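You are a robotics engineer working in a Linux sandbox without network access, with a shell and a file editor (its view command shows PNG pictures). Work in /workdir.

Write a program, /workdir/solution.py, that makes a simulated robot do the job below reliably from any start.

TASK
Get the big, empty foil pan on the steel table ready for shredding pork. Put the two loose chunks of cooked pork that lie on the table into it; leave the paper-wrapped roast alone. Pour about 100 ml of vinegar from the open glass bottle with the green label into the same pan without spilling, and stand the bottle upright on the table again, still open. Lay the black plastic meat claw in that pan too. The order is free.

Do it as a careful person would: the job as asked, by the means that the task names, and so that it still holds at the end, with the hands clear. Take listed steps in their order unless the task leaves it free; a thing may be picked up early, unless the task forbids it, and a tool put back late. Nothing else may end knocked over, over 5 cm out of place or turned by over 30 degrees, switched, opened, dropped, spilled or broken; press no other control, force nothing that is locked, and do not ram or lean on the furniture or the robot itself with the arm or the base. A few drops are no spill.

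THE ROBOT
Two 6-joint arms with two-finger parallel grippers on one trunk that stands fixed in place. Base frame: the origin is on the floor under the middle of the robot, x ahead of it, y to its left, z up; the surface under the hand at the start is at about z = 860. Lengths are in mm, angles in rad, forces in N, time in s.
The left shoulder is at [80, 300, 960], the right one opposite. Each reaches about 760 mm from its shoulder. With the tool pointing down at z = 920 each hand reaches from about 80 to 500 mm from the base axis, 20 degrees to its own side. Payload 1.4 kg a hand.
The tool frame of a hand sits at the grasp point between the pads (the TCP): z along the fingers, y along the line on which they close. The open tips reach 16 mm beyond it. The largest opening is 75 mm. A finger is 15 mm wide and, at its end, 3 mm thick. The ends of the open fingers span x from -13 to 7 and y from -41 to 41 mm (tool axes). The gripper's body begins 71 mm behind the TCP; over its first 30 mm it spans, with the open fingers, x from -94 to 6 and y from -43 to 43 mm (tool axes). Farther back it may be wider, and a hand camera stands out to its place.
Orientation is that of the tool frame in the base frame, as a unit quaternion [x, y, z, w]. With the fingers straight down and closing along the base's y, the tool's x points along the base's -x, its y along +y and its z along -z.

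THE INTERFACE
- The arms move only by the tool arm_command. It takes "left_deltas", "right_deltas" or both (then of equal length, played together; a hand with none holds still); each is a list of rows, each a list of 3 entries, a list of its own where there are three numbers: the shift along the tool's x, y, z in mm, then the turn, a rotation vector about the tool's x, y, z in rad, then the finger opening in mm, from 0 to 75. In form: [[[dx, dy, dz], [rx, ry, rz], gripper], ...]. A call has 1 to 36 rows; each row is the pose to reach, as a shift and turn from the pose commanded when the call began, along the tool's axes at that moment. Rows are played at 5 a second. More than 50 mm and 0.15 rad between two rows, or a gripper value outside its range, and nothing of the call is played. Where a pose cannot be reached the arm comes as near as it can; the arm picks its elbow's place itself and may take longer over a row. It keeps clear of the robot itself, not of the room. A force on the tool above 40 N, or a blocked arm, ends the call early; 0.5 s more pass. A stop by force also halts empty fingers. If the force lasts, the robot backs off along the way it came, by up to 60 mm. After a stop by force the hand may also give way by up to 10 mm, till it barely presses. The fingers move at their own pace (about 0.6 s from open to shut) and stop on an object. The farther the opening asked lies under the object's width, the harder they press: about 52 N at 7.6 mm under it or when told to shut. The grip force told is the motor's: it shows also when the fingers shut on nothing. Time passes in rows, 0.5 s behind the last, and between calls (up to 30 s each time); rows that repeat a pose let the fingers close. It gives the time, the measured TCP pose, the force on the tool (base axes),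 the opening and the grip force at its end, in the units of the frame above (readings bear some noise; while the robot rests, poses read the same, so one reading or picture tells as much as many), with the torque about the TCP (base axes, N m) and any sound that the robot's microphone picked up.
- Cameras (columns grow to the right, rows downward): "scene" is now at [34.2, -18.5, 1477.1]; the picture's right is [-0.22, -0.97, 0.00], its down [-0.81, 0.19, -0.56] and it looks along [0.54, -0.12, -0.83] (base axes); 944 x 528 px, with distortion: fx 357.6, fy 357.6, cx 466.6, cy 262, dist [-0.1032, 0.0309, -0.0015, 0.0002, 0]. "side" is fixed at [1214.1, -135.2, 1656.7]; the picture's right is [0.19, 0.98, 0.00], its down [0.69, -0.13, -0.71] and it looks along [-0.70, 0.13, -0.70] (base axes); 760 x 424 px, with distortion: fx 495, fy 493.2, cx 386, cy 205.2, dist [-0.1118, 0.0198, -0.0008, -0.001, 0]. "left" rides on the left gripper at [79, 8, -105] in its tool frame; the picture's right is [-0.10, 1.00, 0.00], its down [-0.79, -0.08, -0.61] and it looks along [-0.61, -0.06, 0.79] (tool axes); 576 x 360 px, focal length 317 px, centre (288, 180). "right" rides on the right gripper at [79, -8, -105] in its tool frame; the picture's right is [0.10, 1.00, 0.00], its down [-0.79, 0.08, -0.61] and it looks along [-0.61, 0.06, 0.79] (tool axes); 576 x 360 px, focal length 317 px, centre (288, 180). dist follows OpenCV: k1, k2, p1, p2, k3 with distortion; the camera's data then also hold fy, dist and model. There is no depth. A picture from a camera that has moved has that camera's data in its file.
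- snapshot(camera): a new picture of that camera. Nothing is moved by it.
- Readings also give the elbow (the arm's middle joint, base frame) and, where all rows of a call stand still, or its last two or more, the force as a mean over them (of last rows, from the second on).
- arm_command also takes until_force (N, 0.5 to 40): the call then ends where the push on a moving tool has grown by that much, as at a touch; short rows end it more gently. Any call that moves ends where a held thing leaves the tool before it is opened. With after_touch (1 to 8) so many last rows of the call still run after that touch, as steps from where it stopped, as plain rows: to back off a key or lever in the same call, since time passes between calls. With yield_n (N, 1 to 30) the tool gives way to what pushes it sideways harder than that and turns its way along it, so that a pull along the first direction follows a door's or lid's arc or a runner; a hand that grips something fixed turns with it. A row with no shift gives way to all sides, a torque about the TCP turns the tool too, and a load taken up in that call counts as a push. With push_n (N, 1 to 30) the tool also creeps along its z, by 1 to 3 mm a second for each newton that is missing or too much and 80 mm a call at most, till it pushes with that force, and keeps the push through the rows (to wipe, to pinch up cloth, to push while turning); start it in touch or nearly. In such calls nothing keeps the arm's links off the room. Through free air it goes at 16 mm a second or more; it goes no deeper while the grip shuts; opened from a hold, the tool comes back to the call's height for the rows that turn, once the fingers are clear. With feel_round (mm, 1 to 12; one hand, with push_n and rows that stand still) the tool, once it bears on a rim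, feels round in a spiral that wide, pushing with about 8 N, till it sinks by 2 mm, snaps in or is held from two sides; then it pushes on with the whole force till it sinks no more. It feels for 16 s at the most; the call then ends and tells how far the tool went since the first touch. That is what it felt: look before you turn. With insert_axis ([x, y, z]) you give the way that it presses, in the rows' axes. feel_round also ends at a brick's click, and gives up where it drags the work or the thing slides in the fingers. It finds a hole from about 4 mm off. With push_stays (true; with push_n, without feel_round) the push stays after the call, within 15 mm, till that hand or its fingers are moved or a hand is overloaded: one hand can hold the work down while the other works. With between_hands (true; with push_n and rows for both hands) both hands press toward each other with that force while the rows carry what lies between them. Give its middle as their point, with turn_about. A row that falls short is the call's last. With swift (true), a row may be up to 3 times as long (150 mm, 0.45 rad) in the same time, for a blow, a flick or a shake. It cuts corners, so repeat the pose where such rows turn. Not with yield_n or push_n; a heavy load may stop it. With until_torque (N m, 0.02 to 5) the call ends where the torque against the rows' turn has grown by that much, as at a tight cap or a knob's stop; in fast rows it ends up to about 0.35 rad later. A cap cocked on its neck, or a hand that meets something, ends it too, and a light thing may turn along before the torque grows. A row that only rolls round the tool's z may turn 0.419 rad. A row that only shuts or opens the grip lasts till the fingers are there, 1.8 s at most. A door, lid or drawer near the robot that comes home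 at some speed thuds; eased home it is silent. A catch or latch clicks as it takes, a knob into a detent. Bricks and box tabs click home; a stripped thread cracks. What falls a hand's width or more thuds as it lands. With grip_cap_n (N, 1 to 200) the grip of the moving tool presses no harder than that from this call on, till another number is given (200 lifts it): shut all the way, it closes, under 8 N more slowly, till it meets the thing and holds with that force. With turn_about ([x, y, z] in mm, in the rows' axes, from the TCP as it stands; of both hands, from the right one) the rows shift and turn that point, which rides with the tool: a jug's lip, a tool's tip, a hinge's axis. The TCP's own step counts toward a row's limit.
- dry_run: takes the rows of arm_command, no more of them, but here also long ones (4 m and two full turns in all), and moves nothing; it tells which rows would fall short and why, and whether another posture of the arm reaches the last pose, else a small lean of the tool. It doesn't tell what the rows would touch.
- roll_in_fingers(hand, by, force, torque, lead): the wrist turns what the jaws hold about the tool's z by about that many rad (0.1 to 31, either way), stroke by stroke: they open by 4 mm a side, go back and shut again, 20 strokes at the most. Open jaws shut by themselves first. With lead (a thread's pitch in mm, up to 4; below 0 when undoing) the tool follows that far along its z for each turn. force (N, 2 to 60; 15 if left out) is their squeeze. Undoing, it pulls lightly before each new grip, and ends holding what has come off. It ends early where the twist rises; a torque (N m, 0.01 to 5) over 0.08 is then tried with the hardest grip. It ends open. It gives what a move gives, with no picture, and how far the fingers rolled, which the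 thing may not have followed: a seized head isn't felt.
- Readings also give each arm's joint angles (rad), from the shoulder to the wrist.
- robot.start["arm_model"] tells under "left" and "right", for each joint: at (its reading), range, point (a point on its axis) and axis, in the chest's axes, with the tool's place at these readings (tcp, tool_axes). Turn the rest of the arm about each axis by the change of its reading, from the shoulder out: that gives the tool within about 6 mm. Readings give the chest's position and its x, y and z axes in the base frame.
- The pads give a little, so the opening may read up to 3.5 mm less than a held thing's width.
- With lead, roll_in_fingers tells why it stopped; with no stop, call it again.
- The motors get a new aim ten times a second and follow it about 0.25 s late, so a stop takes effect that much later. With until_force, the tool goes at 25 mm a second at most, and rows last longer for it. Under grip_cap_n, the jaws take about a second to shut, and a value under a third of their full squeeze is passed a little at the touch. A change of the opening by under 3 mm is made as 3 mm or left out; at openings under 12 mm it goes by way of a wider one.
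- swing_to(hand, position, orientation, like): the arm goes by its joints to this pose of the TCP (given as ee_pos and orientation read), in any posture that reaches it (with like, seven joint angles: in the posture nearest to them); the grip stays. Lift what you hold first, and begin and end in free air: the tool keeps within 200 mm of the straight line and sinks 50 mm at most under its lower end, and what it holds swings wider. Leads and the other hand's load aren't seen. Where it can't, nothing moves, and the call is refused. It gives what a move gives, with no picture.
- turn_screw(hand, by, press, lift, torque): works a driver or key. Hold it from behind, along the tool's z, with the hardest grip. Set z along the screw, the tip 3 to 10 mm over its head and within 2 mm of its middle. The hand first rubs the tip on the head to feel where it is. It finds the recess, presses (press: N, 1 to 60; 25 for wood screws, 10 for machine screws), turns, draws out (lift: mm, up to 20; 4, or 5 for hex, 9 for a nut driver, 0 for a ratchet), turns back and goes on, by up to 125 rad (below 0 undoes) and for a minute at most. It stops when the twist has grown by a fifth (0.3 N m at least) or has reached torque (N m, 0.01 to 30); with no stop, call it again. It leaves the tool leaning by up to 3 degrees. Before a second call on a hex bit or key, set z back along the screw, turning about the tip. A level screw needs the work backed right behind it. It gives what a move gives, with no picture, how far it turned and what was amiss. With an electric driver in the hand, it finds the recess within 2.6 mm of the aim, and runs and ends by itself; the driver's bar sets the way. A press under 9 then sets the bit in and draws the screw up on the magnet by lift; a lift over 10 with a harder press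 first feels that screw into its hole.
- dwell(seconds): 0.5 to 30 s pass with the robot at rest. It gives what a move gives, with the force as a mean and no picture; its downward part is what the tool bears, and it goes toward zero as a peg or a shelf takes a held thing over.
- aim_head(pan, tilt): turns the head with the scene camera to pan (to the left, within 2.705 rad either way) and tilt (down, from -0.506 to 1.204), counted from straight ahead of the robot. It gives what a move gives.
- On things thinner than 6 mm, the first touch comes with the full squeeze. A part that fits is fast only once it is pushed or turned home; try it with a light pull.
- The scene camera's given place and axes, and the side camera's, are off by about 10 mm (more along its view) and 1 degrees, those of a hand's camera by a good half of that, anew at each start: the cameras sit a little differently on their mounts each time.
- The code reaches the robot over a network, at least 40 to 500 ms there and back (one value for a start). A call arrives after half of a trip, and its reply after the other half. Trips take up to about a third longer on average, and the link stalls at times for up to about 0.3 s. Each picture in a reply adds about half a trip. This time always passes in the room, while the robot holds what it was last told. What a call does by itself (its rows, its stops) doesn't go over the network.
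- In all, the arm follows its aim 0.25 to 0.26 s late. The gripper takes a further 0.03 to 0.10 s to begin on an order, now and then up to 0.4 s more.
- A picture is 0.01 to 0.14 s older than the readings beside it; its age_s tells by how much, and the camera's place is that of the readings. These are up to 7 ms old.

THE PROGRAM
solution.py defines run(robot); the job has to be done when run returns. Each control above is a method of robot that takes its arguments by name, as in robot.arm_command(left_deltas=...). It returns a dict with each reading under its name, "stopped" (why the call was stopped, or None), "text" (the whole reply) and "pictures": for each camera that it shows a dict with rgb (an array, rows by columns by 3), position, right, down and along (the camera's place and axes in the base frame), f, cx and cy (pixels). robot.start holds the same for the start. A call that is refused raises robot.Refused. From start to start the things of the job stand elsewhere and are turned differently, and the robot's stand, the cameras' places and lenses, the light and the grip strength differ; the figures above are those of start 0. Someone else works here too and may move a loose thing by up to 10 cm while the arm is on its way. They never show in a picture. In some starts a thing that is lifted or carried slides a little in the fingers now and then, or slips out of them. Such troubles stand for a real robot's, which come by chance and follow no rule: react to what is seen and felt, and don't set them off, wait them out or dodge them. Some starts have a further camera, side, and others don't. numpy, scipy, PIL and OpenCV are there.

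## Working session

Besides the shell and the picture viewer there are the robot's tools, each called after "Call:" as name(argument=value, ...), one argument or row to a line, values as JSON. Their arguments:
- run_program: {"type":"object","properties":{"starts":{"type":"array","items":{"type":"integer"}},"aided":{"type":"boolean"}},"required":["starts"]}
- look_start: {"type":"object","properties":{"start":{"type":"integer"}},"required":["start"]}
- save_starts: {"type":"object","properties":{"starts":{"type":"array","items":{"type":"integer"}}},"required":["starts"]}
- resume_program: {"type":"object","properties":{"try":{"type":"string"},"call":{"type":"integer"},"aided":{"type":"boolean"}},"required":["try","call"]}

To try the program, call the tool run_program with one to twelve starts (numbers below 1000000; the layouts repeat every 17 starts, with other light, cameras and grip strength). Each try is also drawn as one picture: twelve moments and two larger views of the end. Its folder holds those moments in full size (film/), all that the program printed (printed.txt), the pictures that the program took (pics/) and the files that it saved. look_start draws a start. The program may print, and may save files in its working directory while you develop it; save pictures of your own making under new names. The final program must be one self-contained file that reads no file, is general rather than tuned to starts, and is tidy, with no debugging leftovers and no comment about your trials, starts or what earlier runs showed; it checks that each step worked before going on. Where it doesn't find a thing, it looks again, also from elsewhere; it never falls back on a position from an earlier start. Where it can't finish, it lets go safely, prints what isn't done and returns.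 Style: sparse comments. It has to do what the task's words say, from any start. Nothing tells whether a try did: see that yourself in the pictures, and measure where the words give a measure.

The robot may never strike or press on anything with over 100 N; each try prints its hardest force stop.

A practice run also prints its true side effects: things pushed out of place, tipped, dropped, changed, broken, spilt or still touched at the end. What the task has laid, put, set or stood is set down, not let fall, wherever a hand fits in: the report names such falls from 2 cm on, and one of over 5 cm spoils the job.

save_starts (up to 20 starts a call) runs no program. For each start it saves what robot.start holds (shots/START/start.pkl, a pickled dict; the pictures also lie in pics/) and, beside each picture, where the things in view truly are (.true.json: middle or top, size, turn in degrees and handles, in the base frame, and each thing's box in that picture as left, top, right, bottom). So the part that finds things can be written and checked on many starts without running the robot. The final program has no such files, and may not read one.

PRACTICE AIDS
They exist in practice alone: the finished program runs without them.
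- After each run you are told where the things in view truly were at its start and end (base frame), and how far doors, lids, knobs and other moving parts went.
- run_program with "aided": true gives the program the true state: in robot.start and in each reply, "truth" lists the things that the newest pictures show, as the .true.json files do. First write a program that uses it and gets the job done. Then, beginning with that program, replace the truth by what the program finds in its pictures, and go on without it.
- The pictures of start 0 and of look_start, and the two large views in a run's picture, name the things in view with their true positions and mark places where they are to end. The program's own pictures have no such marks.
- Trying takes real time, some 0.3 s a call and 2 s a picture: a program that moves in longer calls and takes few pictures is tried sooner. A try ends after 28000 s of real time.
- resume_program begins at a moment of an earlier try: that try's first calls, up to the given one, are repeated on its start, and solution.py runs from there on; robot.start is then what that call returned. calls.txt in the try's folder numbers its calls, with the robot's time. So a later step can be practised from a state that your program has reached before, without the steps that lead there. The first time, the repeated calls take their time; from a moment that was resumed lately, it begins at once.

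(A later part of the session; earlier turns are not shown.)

```bash
cd /workdir/src && cat a_base.py c_arm.py
```

```text
"""Put the pork chunks and the meat claw into the foil pan, and pour 100 ml of vinegar into it."""
from collections import namedtuple
from contextlib import suppress

import cv2
import numpy as np
from scipy.spatial.transform import Rotation

TABLE = 860.
PAN_HALF, PAN_HEIGHT, PAN_SLOPE = np.array([265., 165.]), 80., 45.
PORK_HALF, PORK_HEIGHT = 28., 52.
CLAW_BAR = 10.
BOTTLE_RADIUS, BOTTLE_HEIGHT, BOTTLE_RING, LABEL_TOP = 33., 233., 219., 125.
UP = np.array([0., 0., 1.])

Thing = namedtuple('Thing', 'kind at yaw score rolled', defaults=[False])


def unit(v):
    return np.asarray(v, float) / np.linalg.norm(v, axis=-1, keepdims=True)


def rot(v):
    return Rotation.from_rotvec(np.asarray(v, float)).as_matrix()


def rotvec(R):
    return Rotation.from_matrix(R).as_rotvec()


def spin(degrees):
    return rot(np.multiply.outer(np.radians(degrees), UP))


def bearing(v):
    return np.degrees(np.arctan2(v[..., 1], v[..., 0]))


def wrap(angle, period=360.):
    return (angle + period / 2) % period - period / 2


def tool(heading, lean, roll=0.):
    """Fingers leaning from straight down toward a heading, then rolled about themselves (degrees)."""
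    return spin(heading) @ rot(np.multiply.outer(np.radians(lean), [0, -1, 0])) @ np.diag([-1., 1, -1]) @ spin(roll)


def combinations(*choices):
    return [k.ravel() for k in np.meshgrid(*choices)]


def path(corners, n):
    c = np.array(corners, float)
    d = np.r_[0, np.cumsum(np.linalg.norm(np.diff(c, axis=0), axis=1))]
    return np.stack([np.interp(np.linspace(0, d[-1], n), d, k) for k in c.T], -1)


def box(x, y, half_x, half_y, corner=0.):
    """Signed distance from a rounded rectangle."""
    dx, dy = np.abs(x) - half_x + corner, np.abs(y) - half_y + corner
    return np.hypot(np.maximum(dx, 0), np.maximum(dy, 0)) + np.minimum(np.maximum(dx, dy), 0) - corner


def climb(score, x, spread, rounds, n=300):
    """Maximise a vectorised score by the cross-entropy method."""
    rng = np.random.default_rng(0)
    best = x = np.array(x, float)
    spread = np.array(spread, float)
    for _ in range(rounds):
        X = x + spread * rng.standard_normal((n, len(x)))
        X[0] = best
        s = score(X)
        elite = X[np.argsort(-s)[:n // 10]]
        best, x, spread = elite[0], elite.mean(0), .3 * spread + .7 * elite.std(0)
    return best, s.max()



def best_climb(score, starts, spread, rounds):
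    return max((climb(score, x, spread, rounds) for x in starts), key=lambda result: result[1])

# ---------------------------------------------------------------- moving

STIFFNESS = np.array([80., 80, 80, 10, 10, 10])  # N m / rad, from the shoulder out
CAUTION = np.array([1., 1, 7.5, 1, 1, 1])  # A nearly straight elbow makes the tool lurch.
TRIM = np.array([20., 20, 20, .1, .1, .1])


class Setback(Exception):
    """A step did not go as planned."""


class Chain:
    """The kinematics of one arm in the base frame."""

    def __init__(self, start, side):
        model = start['arm_model'][side]
        self.used = [i for i, axis in enumerate(model['axis']) if np.linalg.norm(axis) > .5]
        origin, chest = np.array(start['chest position']), np.array(start['chest axes']).T
        self.rest = np.array(model['at'])[self.used]
        self.range = np.array(model['range'])[self.used]
        self.points = np.array(model['point'])[self.used] @ chest.T + origin
        self.axes = np.array([unit(model['axis'][i]) for i in self.used]) @ chest.T
        self.range[2, 0] = self.rest[2] - np.arccos(np.dot(*unit(np.diff(self.points[1:4], axis=0)))) + .1
        self.tcp = chest @ model['tcp'] + origin
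        self.tool = Rotation.from_matrix(chest @ np.array(model['tool_axes']).T).as_matrix()

    def pose(self, q):
        """The TCP, its axes and its Jacobian, for each row of joint angles."""
        R, t, points, axes = np.tile(np.eye(3), (len(q), 1, 1)), np.zeros((len(q), 3)), [], []
        for axis, point, angle in zip(self.axes, self.points, (q - self.rest).T):
            points.append(R @ point + t)
            axes.append(R @ axis)
            R = R @ rot(np.outer(angle, axis))
            t = points[-1] - R @ point
        p = R @ self.tcp + t
        return p, R @ self.tool, np.dstack([np.cross(axes, p - points), axes]).transpose(1, 2, 0)

    def solve(self, p, R, margin=0.):
        """Joint angles for rows of poses, and which of the poses they reach. Out of reach, the place comes first."""
        q, scale = np.tile(self.rest, (len(p), 1)), np.array([100, 100, 100, 1, 1, 1.])
        low, high = (self.range + margin * np.outer(CAUTION, [1, -1])).T
        for _ in range(25):
            at, axes, J = self.pose(q)
            error, J = np.c_[p - at, rotvec(R @ axes.mT)] / scale, J / scale[:, None]
            if np.abs(error).max() < 1e-4:
                break
            for _ in range(2):
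                step = np.linalg.solve(J.mT @ J + 1e-3 * np.eye(6), J.mT @ error[..., None])[..., 0]
                J = J * ~((q <= low) & (step < 0) | (q >= high) & (step > 0))[:, None]
            q = np.clip(q + step / np.maximum(1, 2 * np.abs(step).max(1, keepdims=True)), low, high)
        return q, np.abs(error).max(1) < 2e-3


class Arm:
    """Moves a soft arm: the sag under a load is fed forward, and what is left over is trimmed out."""

    def __init__(self, robot, side):
        self.robot, self.side, self.sign = robot, side, 1 if side == 'left' else -1
        self.chain, self.offset = Chain(robot.start, side), np.zeros(3)
        self.read(robot.start)
        self.goal = self.sent = self.p, self.R
        self.trim, self.mount = np.zeros(6), np.zeros(3)
        self.load, self.opening = 0., 75.

    def read(self, reply):
        self.p = reply[self.side + '_ee_pos'] + self.offset
        self.R = Rotation.from_quat(reply[self.side + '_orientation']).as_matrix()
        self.q = np.array(reply[self.side + '_joint angles'])[self.chain.used]
        self.width, self.force = reply[self.side + '_gripper_width'], reply[self.side + '_finger_force']

    def correct(self, offset):
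        """From now on, take the arm to be this far from where it reads."""
        shift = offset - self.offset
        self.offset, self.p = offset, self.p + shift
        self.chain.points, self.chain.tcp = self.chain.points + shift, self.chain.tcp + shift
        self.goal, self.sent = [(p + shift, R) for p, R in (self.goal, self.sent)]

    def heading(self, p):
        return bearing(p - self.chain.points[0])

    def reaches(self, p, R):
        return self.chain.solve(p, R, .04)[1]

    def outward(self, p, degrees):
        """Turns that lean the fingers away from the shoulder."""
        return rot(-np.radians(degrees)[:, None] * spin(self.heading(p))[..., 1])

    def leaning(self, p, R):
        """The pose with the least further lean outward that the arm reaches."""
        axes = self.outward(p, np.arange(0, 44, 4)) @ R
        return p, axes[self.reaches(np.tile(p, (len(axes), 1)), axes).argmax()]

    def softness(self):
        """The sag of the TCP in mm per kg."""
        return 9.81e-3 * np.sum(self.chain.pose(self.q[None])[2][0, 2] ** 2 / STIFFNESS)

    def aim(self, p, R, load):
        """What to command, within the joints' ranges, so that the loaded tool comes to these poses."""
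        q = self.chain.solve(p + self.trim[:3], rot(self.trim[3:]) @ R, .02)[0]
        q += 9.81e-3 * load[:, None] * self.chain.pose(q)[2][:, 2] / STIFFNESS
        return list(zip(*self.chain.pose(np.clip(q, *(self.chain.range + [.02, -.02]).T))[:2]))

    def way(self, p, R, change, pace):
        """Poses on the straight way to p, R, easing out and in, and their shares of that way."""
        def shares(angle):
            n = int(max(np.linalg.norm(p - p0) / 30, angle / .1, change / .25) / pace) + 1
            return (1 - np.cos(np.pi * np.arange(1, n + 1)[:, None] / n)) / 2

        p0, R0 = self.goal
        turn = rotvec(R0.T @ R)
        k = shares(np.linalg.norm(turn))
        axes = R0 @ rot(k * turn)
        if not self.chain.solve(p0 + k * (p - p0), axes)[1].all():
            # The shortest turn passes a joint's stop: turn as the joints would.
            first, last = self.chain.solve(np.array([p0, p]), np.array([R0, R]))[0]
            k = shares(np.abs(last - first).max())
            axes = self.chain.pose(first + k * (last - first))[1]
        return p0 + k * (p - p0), axes, k[:, 0]

    def send(self, poses, **options):
        rows, (p0, R0) = [], self.sent
        for p, R in poses:
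            turn = rotvec(R0.T @ R)
            n = int(max(np.linalg.norm(p - p0) / 48, np.linalg.norm(turn) / .145)) + 1
            rows += [(p0 + (p - p0) * k / n, R0 @ rot(turn * k / n)) for k in range(1, n + 1)]
            p0, R0 = p, R
        for part in np.array_split(np.arange(len(rows)), (len(rows) + 35) // 36):
            p0, R0 = self.sent
            deltas = [[(R0.T @ (rows[i][0] - p0)).tolist(), rotvec(R0.T @ rows[i][1]).tolist(), self.opening]
                      for i in part]
            reply = self.robot.arm_command(**{self.side + '_deltas': deltas}, **options)
            self.read(reply)
            self.sent = rows[part[-1]]
            if reply['stopped'] or 'out of reach' in reply['text']:
                self.goal = self.sent = self.p, self.R
                self.trim[:] = 0
                raise Setback(reply['stopped'] or 'out of reach')

    def route(self, *stops, pace=1., rest=0):
        """Go through stops of (position, axes) or (position, axes, load in kg), easing into each."""
        poses = []
        for p, R, *load in stops:
            load = load[0] if load else self.load
            points, axes, share = self.way(p, R, abs(load - self.load), pace)
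            poses += self.aim(points, axes, self.load + share * (load - self.load))
            self.goal, self.load = (p, R), load
        self.send(poses + poses[-1:] * rest)

    def settle(self, tolerance=2., axes=(1, 1, 1), tries=3):
        for _ in range(tries):
            error = np.r_[(self.goal[0] - self.p) * axes, rotvec(self.goal[1] @ self.R.T)]
            if np.linalg.norm(error[:3]) < tolerance and np.linalg.norm(error[3:]) < tolerance / 100:
                return
            self.trim = np.clip(self.trim + error, -TRIM, TRIM)
            self.route(self.goal)

    def arrive(self, tolerance):
        self.settle(tolerance)
        if np.linalg.norm(self.goal[0] - self.p) > 10:
            raise Setback('the hand does not get where it should')

    def fingers(self, opening, force=200.):
        self.opening = float(opening)
        self.send([self.sent] * 5, grip_cap_n=force)

    def holds(self, grip):
        """Judged once the fingers press; until then their opening tells nothing."""
        for _ in range(4):
            if self.opening == 0 and self.force < 3:
                self.read(self.robot.dwell(seconds=1))
        return self.opening == 0 and grip.least < self.width < grip.most

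    def check(self, grip):
        if not self.holds(grip):
            raise Setback('the fingers hold nothing')

    def look(self):
        view = View(self.robot.snapshot(camera=self.side)['pictures'][self.side])
        view.pos += self.R @ self.mount + self.offset
        view.hide_fingers(self.p, self.R, self.width)
        return view

    def rise(self):
        p, R = self.goal
        self.route(self.leaning(np.r_[p[:2], max(p[2], TABLE + 150)], R))

    def park(self):
        """Go beside the trunk, out of the head's view."""
        self.trim[:], self.load = 0, 0.
        p, R = np.array([200., self.sign * 500, TABLE + 160]), tool(self.sign * 55, 15)
        self.route((p, R))
        note('parked', arm=self)
        if np.linalg.norm(np.r_[self.p - p, 250 * rotvec(self.R @ R.T)]) > 20:
            # A stop under load has moved the command by an unknown amount. The empty hand shows where it is.
            self.goal = self.sent = self.p, self.R
            self.route((p, R))

    def withdraw(self):
        self.rise()
        self.park()

    def let_go(self, grip):
        """Lower what is still held to the height it was taken at, and open."""
        p, R = self.goal
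        if self.holds(grip) and p[2] > TABLE + grip.height:
            with suppress(Setback):
                self.route((np.r_[p[:2], TABLE + grip.height], R, 0), pace=.3)
        if self.opening == 0:
            self.fingers(grip.opening)

    def calibrate(self):
        first = View(self.robot.start['pictures'][self.side])
        view = self.look()
        self.mount = camera_shift(view, (view.grey + first.grey) / 2, self.p, self.R)
```

```bash
cd /workdir/src && cat b_see.py
```

```text
# ---------------------------------------------------------------- seeing

# Outline of an open finger as the hand camera sees it (tool frame).
FINGER = np.array([[-60, 37.5, -58], [-38, 37.5, -25], [-10.7, 37.5, 16], [3.5, 37.5, 16], [3.5, 40, 16],
                   [2, 44, -2], [4, 50, -25], [8, 59, -48], [8, 70, -66]])


def blur(img, sigma):
    return cv2.GaussianBlur(img, (0, 0), sigma)


def ramp(x, low, high):
    return np.clip((x - low) / (high - low), 0, 1)


def sample(img, uv):
    grid = np.ascontiguousarray(uv.reshape(-1, uv.shape[-2], 2), np.float32)
    out = cv2.remap(img, grid, None, cv2.INTER_LINEAR, borderMode=cv2.BORDER_REPLICATE)
    return out.reshape(uv.shape[:-1] + img.shape[2:])


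class View:
    """A picture with its camera and its colour cues."""

    def __init__(self, picture):
        self.pos = np.array(picture['position'], float)
        self.axes = np.array([picture['right'], picture['down'], picture['along']], float)
        self.focal = np.array([picture['f'], picture.get('fy', picture['f'])])
        self.centre = np.array([picture['cx'], picture['cy']])
        self.dist = np.array(picture.get('dist', np.zeros(5)), float)
        rgb = blur(np.asarray(picture['rgb'], np.float32), .6) + 8
        plain = rgb[(rgb.min(2) > 60) & (rgb.max(2) < 245)]
        if len(plain):
            rgb /= np.median(plain / plain.mean(1, keepdims=True), 0)
            rgb *= 140 / np.median(plain)
        self.log = np.log(rgb)
        r, g, b = np.moveaxis(self.log, 2, 0)
        self.grey = (r + g + b) / 3
        self.green = ramp(np.minimum(g - r, 2 * (g - b)), .08, .3)
        self.brown = ramp(r - b, .1, .22) * ramp(g - b, .01, .05) * ramp(r - g, .03, .08)
        self.free = np.ones(r.shape, np.float32)
        self.free[[0, -1]] = self.free[:, [0, -1]] = 0

    def pixels(self, points):
        c = (np.asarray(points, float) - self.pos) @ self.axes.T
        x, y = np.moveaxis(c[..., :2] / np.maximum(c[..., 2:], 1), -1, 0)
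        r = np.minimum(x * x + y * y, 4)
        k1, k2, p1, p2, k3 = self.dist
        return np.stack([x * k + 2 * p1 * x * y + p2 * (r + 2 * x * x),
                         y * k + 2 * p2 * x * y + p1 * (r + 2 * y * y)], -1) * self.focal + self.centre

    def hide_fingers(self, p, R, opening):
        hidden = np.zeros(self.free.shape, np.uint8)
        bases = []
        for sign in (1, -1):
            uv = self.pixels(p + (FINGER + [0, opening / 2 - 37.5, 0]) * [1, sign, 1] @ R.T)
            cv2.fillPoly(hidden, [np.r_[uv, [uv[-1] + [0, 300], uv[0] + [0, 300]]].astype(np.int32)], 1)
            bases.append(uv[-2, 1])
        hidden[int(max(bases)):] = 1
        self.free[cv2.dilate(hidden, np.ones((7, 7), np.uint8)) > 0] = 0


def camera_shift(view, grey, p, R):
    """Where a hand camera sits on its mount (tool frame), from the outline of the open fingers."""
    outline = path(FINGER[1:7], 50)

    def score(shift):
        total = 0
        for sign in (1, -1):
            uv = view.pixels(p + (outline * [1, sign, 1] - shift[:, None]) @ R.T)
            step = np.gradient(uv, axis=1)
            normal = sign * step[..., ::-1] * [1, -1] / np.linalg.norm(step, axis=-1, keepdims=True)
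            for k in (1.5, 5):
                total += np.clip(sample(grey, uv + k * normal) - sample(grey, uv - k * normal), -.5, .5).mean(1)
        return total / 2

    shift, fit = best_climb(score, np.c_[tuple(combinations((-12, 0, 12), [0], (-12, 0, 12)))], [7, 8, 7], 12)
    note('mount', shift, fit)
    return shift if fit > .45 else np.zeros(3)


def crust_shape(x, y):
    return box(x, y, 21, 25, 6) < 0


def band_shape(x, y):
    return box(x, y, 13, 25, 6) < 0


def face_shape(x, y):
    return box(x, y, 26, 26, 4) < 0


def claw_shape(x, y):
    """The origin is in the middle of the handle bar, and the tines point along x."""
    loop = (np.abs(box(x - 50, y, 50, 49, 17)) < 11) & (x < 48)
    tines = (x > 50) & (np.abs(y) < 55) & (np.abs(y % 18.4 - 9.2) < np.minimum(6, (111 - x) / 5))
    return loop | tines | (box(x - 47, y, 7, 53) < 0)


class Chart:
    """A picture laid out on level planes over a patch of the table."""

    def __init__(self, view, centre, reach, margin, res):
        self.view, self.res, self.pad = view, res, int(margin / res)
        self.grid = np.stack(np.meshgrid(*[c + res * np.arange(-n, n + 1) for c, n in zip(
            centre, (np.ones(2) * reach / res).astype(int) + self.pad)], indexing='ij'), -1)
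        self.spots = self.grid[self.pad:-self.pad, self.pad:-self.pad]
        self.local = np.stack(np.meshgrid(*[res * np.arange(-self.pad, self.pad + 1)] * 2, indexing='ij'), -1)

    def layer(self, img, height):
        uv = self.view.pixels(np.dstack([self.grid, np.full(self.grid.shape[:2], TABLE + height)]))
        return sample(img, uv), sample(self.view.free, uv)

    def share(self, img, height, radius):
        """The mean of a cue over a disc round each spot."""
        values, free = self.layer(img, height)
        disc = (np.linalg.norm(self.local, axis=2) < radius).astype(np.float32)
        return cv2.matchTemplate(values * free, disc / disc.sum(), cv2.TM_CCORR)

    def match(self, img, height, shape, yaws, contrast):
        """How well a shape that is lower in img than its surroundings fits at each spot, and at which yaw."""
        values, free = self.layer(img, height)
        sigma = 10 / self.res
        around = blur(values * free, sigma) / (blur(free, sigma) + 1e-4)
        edges = np.tanh((around - values) / contrast) * free
        scores = []
        for yaw in yaws:
            mask = shape(*np.moveaxis(self.local @ spin(yaw)[:2, :2], 2, 0)).astype(np.float32)
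            template = mask - blur(mask, sigma)
            scores.append(cv2.matchTemplate(edges, template / np.abs(template).sum(), cv2.TM_CCORR))
        return np.array([np.max(scores, 0), np.asarray(yaws)[np.argmax(scores, 0)]])

    def peaks(self, kind, score, yaw, least, apart):
        found, score = [], score.copy()
        while score.max() > least and len(found) < 4:
            i = np.unravel_index(score.argmax(), score.shape)
            found.append(Thing(kind, np.r_[self.spots[i], TABLE], yaw[i], float(score[i])))
            score[np.linalg.norm(self.spots - self.spots[i], axis=2) < apart] = -1
        return found


def find_pan(view, centre, reach, yaws=range(-90, 90, 4)):
    crinkle = np.log(blur(np.abs(view.grey - blur(view.grey, 1.5)), 2) + .004)
    calm = np.percentile(crinkle, 20)
    plain = cv2.dilate(np.maximum(ramp(view.grey, 4.7, 4.3), ramp(np.ptp(view.log, axis=2), .15, .3)),
                       np.ones((7, 7), np.uint8))
    foil = ramp(crinkle - calm, .2, .8) * (1 - plain)
    chart = Chart(view, centre, reach, 380, 5)
    values, free = chart.layer(foil, PAN_HEIGHT)
    scores = []
    for yaw in yaws:
        d = box(*np.moveaxis(chart.local @ spin(yaw)[:2, :2], 2, 0), *PAN_HALF + 5, 40)
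        inside, outside = (d < 0) & (d > -70), (d > 0) & (d < 50)
        template = (inside / inside.sum() - outside / outside.sum()).astype(np.float32)
        scores.append(cv2.matchTemplate(values * free, template, cv2.TM_CCORR))
    found = chart.peaks('pan', np.max(scores, 0), np.asarray(yaws)[np.argmax(scores, 0)], .3, 300)
    return [fit_rim(view, pan) for pan in found[:1]]


def fit_rim(view, pan):
    """Refine the pan's place on its bright rim, whose apparent size may be a little off."""
    t = np.linspace(-.8, .8, 25)
    edge = np.r_[np.c_[t, 0 * t + 1], np.c_[t, 0 * t - 1], np.c_[0 * t + 1, t], np.c_[0 * t - 1, t]]
    normal = np.trunc(edge)

    def score(X):
        def grey(out):
            flat = edge * PAN_HALF * (1 + X[:, None, 3:]) + out * normal
            points = np.pad(flat, ((0, 0), (0, 0), (0, 1))) @ spin(pan.yaw + X[:, 2]).mT
            return sample(view.grey, view.pixels(points + pan.at + PAN_HEIGHT * UP + X[:, None, :3] * [1, 1, 0]))
        rim = (grey(-3) + grey(-7)) / 2
        ridge = sum(np.clip(rim - grey(out), -.15, .25).mean(1) for out in (5, 12, -18))
        return ridge - 6 * np.sum(X[:, 3:] ** 2, 1)

    X = climb(score, np.zeros(5), [15, 10, 2, .04, .025], 12, 1200)[0]
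    return pan._replace(at=pan.at + X[:3] * [1, 1, 0], yaw=pan.yaw + X[2])


def better(first, second):
    """Of two maps of score and yaw, the better one at each spot."""
    return np.where(first[0] > second[0], first, second)


def crust_fit(chart, close):
    """The map of upright chunks: a dark crust over brown sides."""
    brown = chart.view.brown
    dark = chart.view.log[..., 0] + .4 * blur(brown, 2)
    fit = chart.match(dark, PORK_HEIGHT - 3, crust_shape, range(-90, 90, 6), .25)
    if close:
        # Seen from low down, a crust that slopes away shrinks to a band.
        sight = bearing(chart.spots.mean((0, 1)) - chart.view.pos[:2])
        band = chart.match(dark, PORK_HEIGHT - 3, band_shape, sight + range(-42, 43, 6), .25)
        band[0] -= .08
        fit = better(fit, band)
    # The pan's wall may hide the sides: a very clear crust with a trace of brown will do too.
    sides = chart.share(brown, 20, 32)
    fit[0] = np.maximum(fit[0] * ramp(sides, .05, .25), fit[0] - .17 - .2 * ramp(sides, .06, 0))
    fit[0] *= ramp(chart.share(brown, 20, 100), .4, .25)
    return fit


def face_fit(chart, close):
    """The map of chunks that have rolled over: a brown cut face on top, bright unless the hand shades it."""
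    brown = chart.view.brown
    bright = blur(brown, 1) * (1 if close else .4 + ramp(chart.view.log[..., 0], 4.3, 5.3))
    fit = chart.match(-bright, PORK_HEIGHT + 1, face_shape, range(-48, 48, 6), .2)
    fit[0] *= ramp(chart.share(brown, PORK_HEIGHT, 20), .7, .95) * ramp(chart.share(brown, 20, 100), .5, .3)
    return fit


def shows_crust(view, pork, side):
    """Whether a rolled chunk is black on the side that lies so many degrees from its yaw."""
    patch = np.c_[tuple(combinations([PORK_HALF], np.linspace(-15, 15, 6), np.linspace(15, 38, 6)))]
    note('crust', side, sample(view.brown, view.pixels(pork.at + patch @ spin(pork.yaw + side).T)).mean())
    return sample(view.brown, view.pixels(pork.at + patch @ spin(pork.yaw + side).T)).mean() < .6


def find_pork(view, centre, reach):
    """A chunk's near side may pass for a top too, so of two close finds the farther one is favoured."""
    def rank(pork):
        return pork.score + .004 * np.linalg.norm((pork.at - view.pos)[:2]) - (pork.score < .26)

    chart = Chart(view, centre, reach, 100, 2.5)
    found = chart.peaks('pork', *crust_fit(chart, False), .2, 68)
    found += [pork._replace(score=pork.score - .04, rolled=True)
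              for pork in chart.peaks('pork', *face_fit(chart, False), .3, 68)]
    return [pork for pork in found
            if not any(rank(other) > rank(pork) and np.linalg.norm(other.at - pork.at) < 68 for other in found)]


def refind_pork(view, pork, reach):
    """Chunks like this one and near it, in a hand's picture."""
    chart = Chart(view, pork.at[:2], reach, 100, 1.25)
    if pork.rolled:
        return chart.peaks('pork', *face_fit(chart, True), .2, 50)
    return [centre_pork(view, seen) for seen in chart.peaks('pork', *crust_fit(chart, True), .2, 50)]


def centre_pork(view, pork):
    """The point to grasp: midway between the flanks and, since a sloping crust looks short, behind its near edge."""
    axes = spin(pork.yaw + 90 * np.round((bearing(pork.at - view.pos) - pork.yaw) / 90))
    x, y = np.arange(-42, 7, .5), np.arange(-46, 46.5, .5)
    uv = view.pixels(pork.at + np.stack(np.meshgrid(x, y, [PORK_HEIGHT - 3]), -1)[:, :, 0] @ axes.T)
    core = np.abs(y) < 18
    red = blur(sample(view.log[..., 0], uv[core]), 3).mean(0)
    ahead = np.clip(x[np.diff(red).argmin()] + 15, -9, 2) if red.max() - red[-1] > .7 else -6
    grey, brown = [sample(cue, uv[:, x > -20]) for cue in (view.grey, view.brown)]
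    solid = np.maximum(brown, ramp(grey - np.percentile(grey[core], 20), .9, .5))
    run = np.cumsum(np.percentile(solid, 85, axis=1) - .5)
    right, left = y[np.where(y < 0, run, np.inf).argmin()], y[np.where(y > 0, run, -np.inf).argmax()]
    return pork._replace(at=pork.at + axes @ [ahead, (left + right) / 2 if 48 < left - right < 66 else 0, 0])


def find_claw(view, centre, reach, res=3., yaws=range(-180, 180, 6)):
    chart = Chart(view, centre, reach, 140, res)
    return chart.peaks('claw', *chart.match(view.grey, CLAW_BAR, claw_shape, yaws, .2), .2, 100)


def height_error(view, claw, reach):
    """How much higher a hand camera is than it reads, from the claw's apparent size."""
    chart, errors = Chart(view, claw.at[:2], reach + 30, 140, 2), np.arange(-28, 29, 2.)
    fits = [chart.match(view.grey, CLAW_BAR - error, claw_shape, claw.yaw + np.arange(-12, 13, 3), .2)[0].max()
            for error in errors]
    note('height', errors[np.argmax(fits)], max(fits))
    return errors[np.argmax(fits)] if max(fits) > .3 else 0.


def opaque(view, usual):
    """What stands out from a steel top or a pale wall of the usual grey."""
    return np.max([ramp(np.ptp(view.log, axis=2), .2, .35), ramp(usual - view.grey, .45, .8),
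                   ramp(view.grey - usual, .15, .3)], 0)


def find_bottle(view, centre, reach):
    """A green label on a tall body, under a lone green ring."""
    chart = Chart(view, centre, reach, 80, 3)
    solid = opaque(view, blur(view.grey, 25))
    body = np.min([chart.share(solid, height, 26) for height in (10, 55, 100)], 0)
    label = np.min([chart.share(view.green, height, 30) for height in (35, 70, 105)], 0)
    ring = chart.share(view.green, BOTTLE_RING, 20)
    halo = chart.share(view.green, BOTTLE_RING, 75) * (75 / 20) ** 2 - ring
    score = ramp(body, .12, .3) * ramp(label, 0, .25) * (.3 + ramp(ring, 0, .4)) * ramp(halo, .8, .3)
    return chart.peaks('bottle', score, 0 * score, .35, 100)


def flanks(view, spine, axis, radii):
    """Pixels at multiples of the bottle's outline round these points, by multiple, side and point."""
    width = np.cross(axis, spine - view.pos)
    width /= np.sqrt(np.maximum(np.sum(width ** 2, 2, keepdims=True) / BOTTLE_RADIUS ** 2 - 1, .1))
    return view.pixels(spine + np.multiply.outer(np.outer(radii, [1, -1]), width))


def flank_fit(view, spine, axis):
    """How well the outline lies on outermost edges. The pale label stands out less than the dark vinegar."""
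    uv = flanks(view, spine, axis, (.96, .98, .992, 1.04, 1.02, 1.008, 1.07, 1.1, 1.14))
    inner, outer, beyond = np.split(sample(view.grey, uv), 3)
    free = sample(view.free, uv[6])

    def edge(step):
        return np.maximum(*[(np.tanh(step / contrast) * free).mean((0, 3)) for contrast in (.15, -.7)]).mean(0)

    return edge(inner - outer) - .6 * edge(outer[1] - beyond)


def fit_bottle(view, guess, reach):
    """The bottle's foot and axis from its two sides and its label's upper edge, as a hand camera sees them."""
    ahead = unit((guess - view.pos) * [1, 1, 0])
    across = np.cross(UP, ahead)
    heights = np.linspace(35, 95, 12)[:, None]
    turns = np.linspace(0, 2 * np.pi, 48, endpoint=False)[:, None]
    hoop = BOTTLE_RADIUS * (np.sin(turns) * across + np.cos(turns) * ahead)
    body, ring = opaque(view, np.median(view.grey[view.free > 0])), blur(view.green, 2.5)

    def pose(X):
        axis = UP + X[:, 2:3] * across + X[:, 3:4] * ahead
        return (guess + X[:, :1] * across + X[:, 1:2] * ahead + 70 * (UP - axis) + X[:, 4:] * axis)[:, None], axis[:, None]

    def score(X):
        foot, axis = pose(X)
        spine = foot + (heights - X[:, None, 4:]) * axis
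        inner, outer = np.split(flanks(view, spine, axis, (.92, .85, .7, .4, 1., 1.08, 1.25, 1.55)), 2)
        total = ((sample(body, inner) - sample(body, outer)) * sample(view.free, outer)).mean((0, 1, 3))
        total += flank_fit(view, spine, axis)
        total += .5 * sample(ring, view.pixels(foot + BOTTLE_RING * axis + .42 * hoop)).mean(1)
        for band in (2, -2, 6, -6, 14, -14):
            edge = view.pixels(foot + (LABEL_TOP - band) * axis + hoop[13:36])
            total += np.sign(band) * sample(view.green, edge).mean(1) / 6
        return total - 2 * X[:, 3] ** 2 - np.sum((X[:, [1, 4]] / (45 + 2 * reach)) ** 2, 1)

    starts = [[side, 0, 0, 0, 0] for side in range(-reach, reach + 1, 20)]
    best, fit = best_climb(score, starts, [12, 15, .06, .06, 15], 14)
    foot, axis = pose(best[None])
    return foot[0, 0], unit(axis[0, 0]), fit


def gauge(view, p, R, depth, label):
    """On the upright bottle in the fingers: how far ahead of the TCP it is now, and how high over the TCP
    the label and the vinegar end (nan where unseen). The arguments tell what was seen last."""
    across = R[:, 1]
    up = unit(UP - across * across[2])
    ahead = np.cross(across, up)
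    heights = np.linspace(-57, -5, 30)[:, None]

    def pose(X):
        return (p + X[:, :1] * across + X[:, 1:2] * ahead)[:, None], (up + X[:, 2:3] * across + X[:, 3:] * ahead)[:, None]

    def score(X):
        centre, axis = pose(X)
        return flank_fit(view, centre + heights * axis, axis) - np.sum(((X - [0, depth, 0, 0]) / [4, 45, .15, .2]) ** 2, 1)

    best, fit = best_climb(score, [[0, depth + k, 0, 0] for k in (-12, -6, 0, 6)], [1, 3, .015, .02], 10)
    centre, axis = [k[0, 0] for k in pose(best[None])]
    rise, turns = np.arange(-75, 60, .25), np.radians(np.arange(-66, 67, 2))[:, None]
    wall = BOTTLE_RADIUS * (np.sin(turns) * across - np.cos(turns) * ahead)

    def upper_edge(cue, hoop, least, weight=1.):
        values = sample(cue, view.pixels(centre + rise[:, None, None] * axis + hoop)) - .5
        kernel = np.r_[np.linspace(0, 1, 24), 0, np.linspace(-1, 0, 24)][:, None] / 12
        step = ramp(cv2.filter2D(values, -1, kernel), .5, 1).mean(1)
        i = np.argmax(step * weight)
        note('gauge', best, fit, rise[i], step[i])
        return rise[i] if fit > .2 and step[i] > least else np.nan

    red = view.log[..., 0] - view.log[..., 1]
    green = np.maximum(view.green, ramp(-red, .03, .1) * ramp(view.grey, 3.9, 3.5))
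    return (best[1], upper_edge(green, wall - np.outer(wall @ axis, axis), .02, 1 / (1 + ((rise - label) / 25) ** 2)),
            upper_edge(ramp(red, .04, .12), wall - np.outer(wall @ UP, axis), .06))
```

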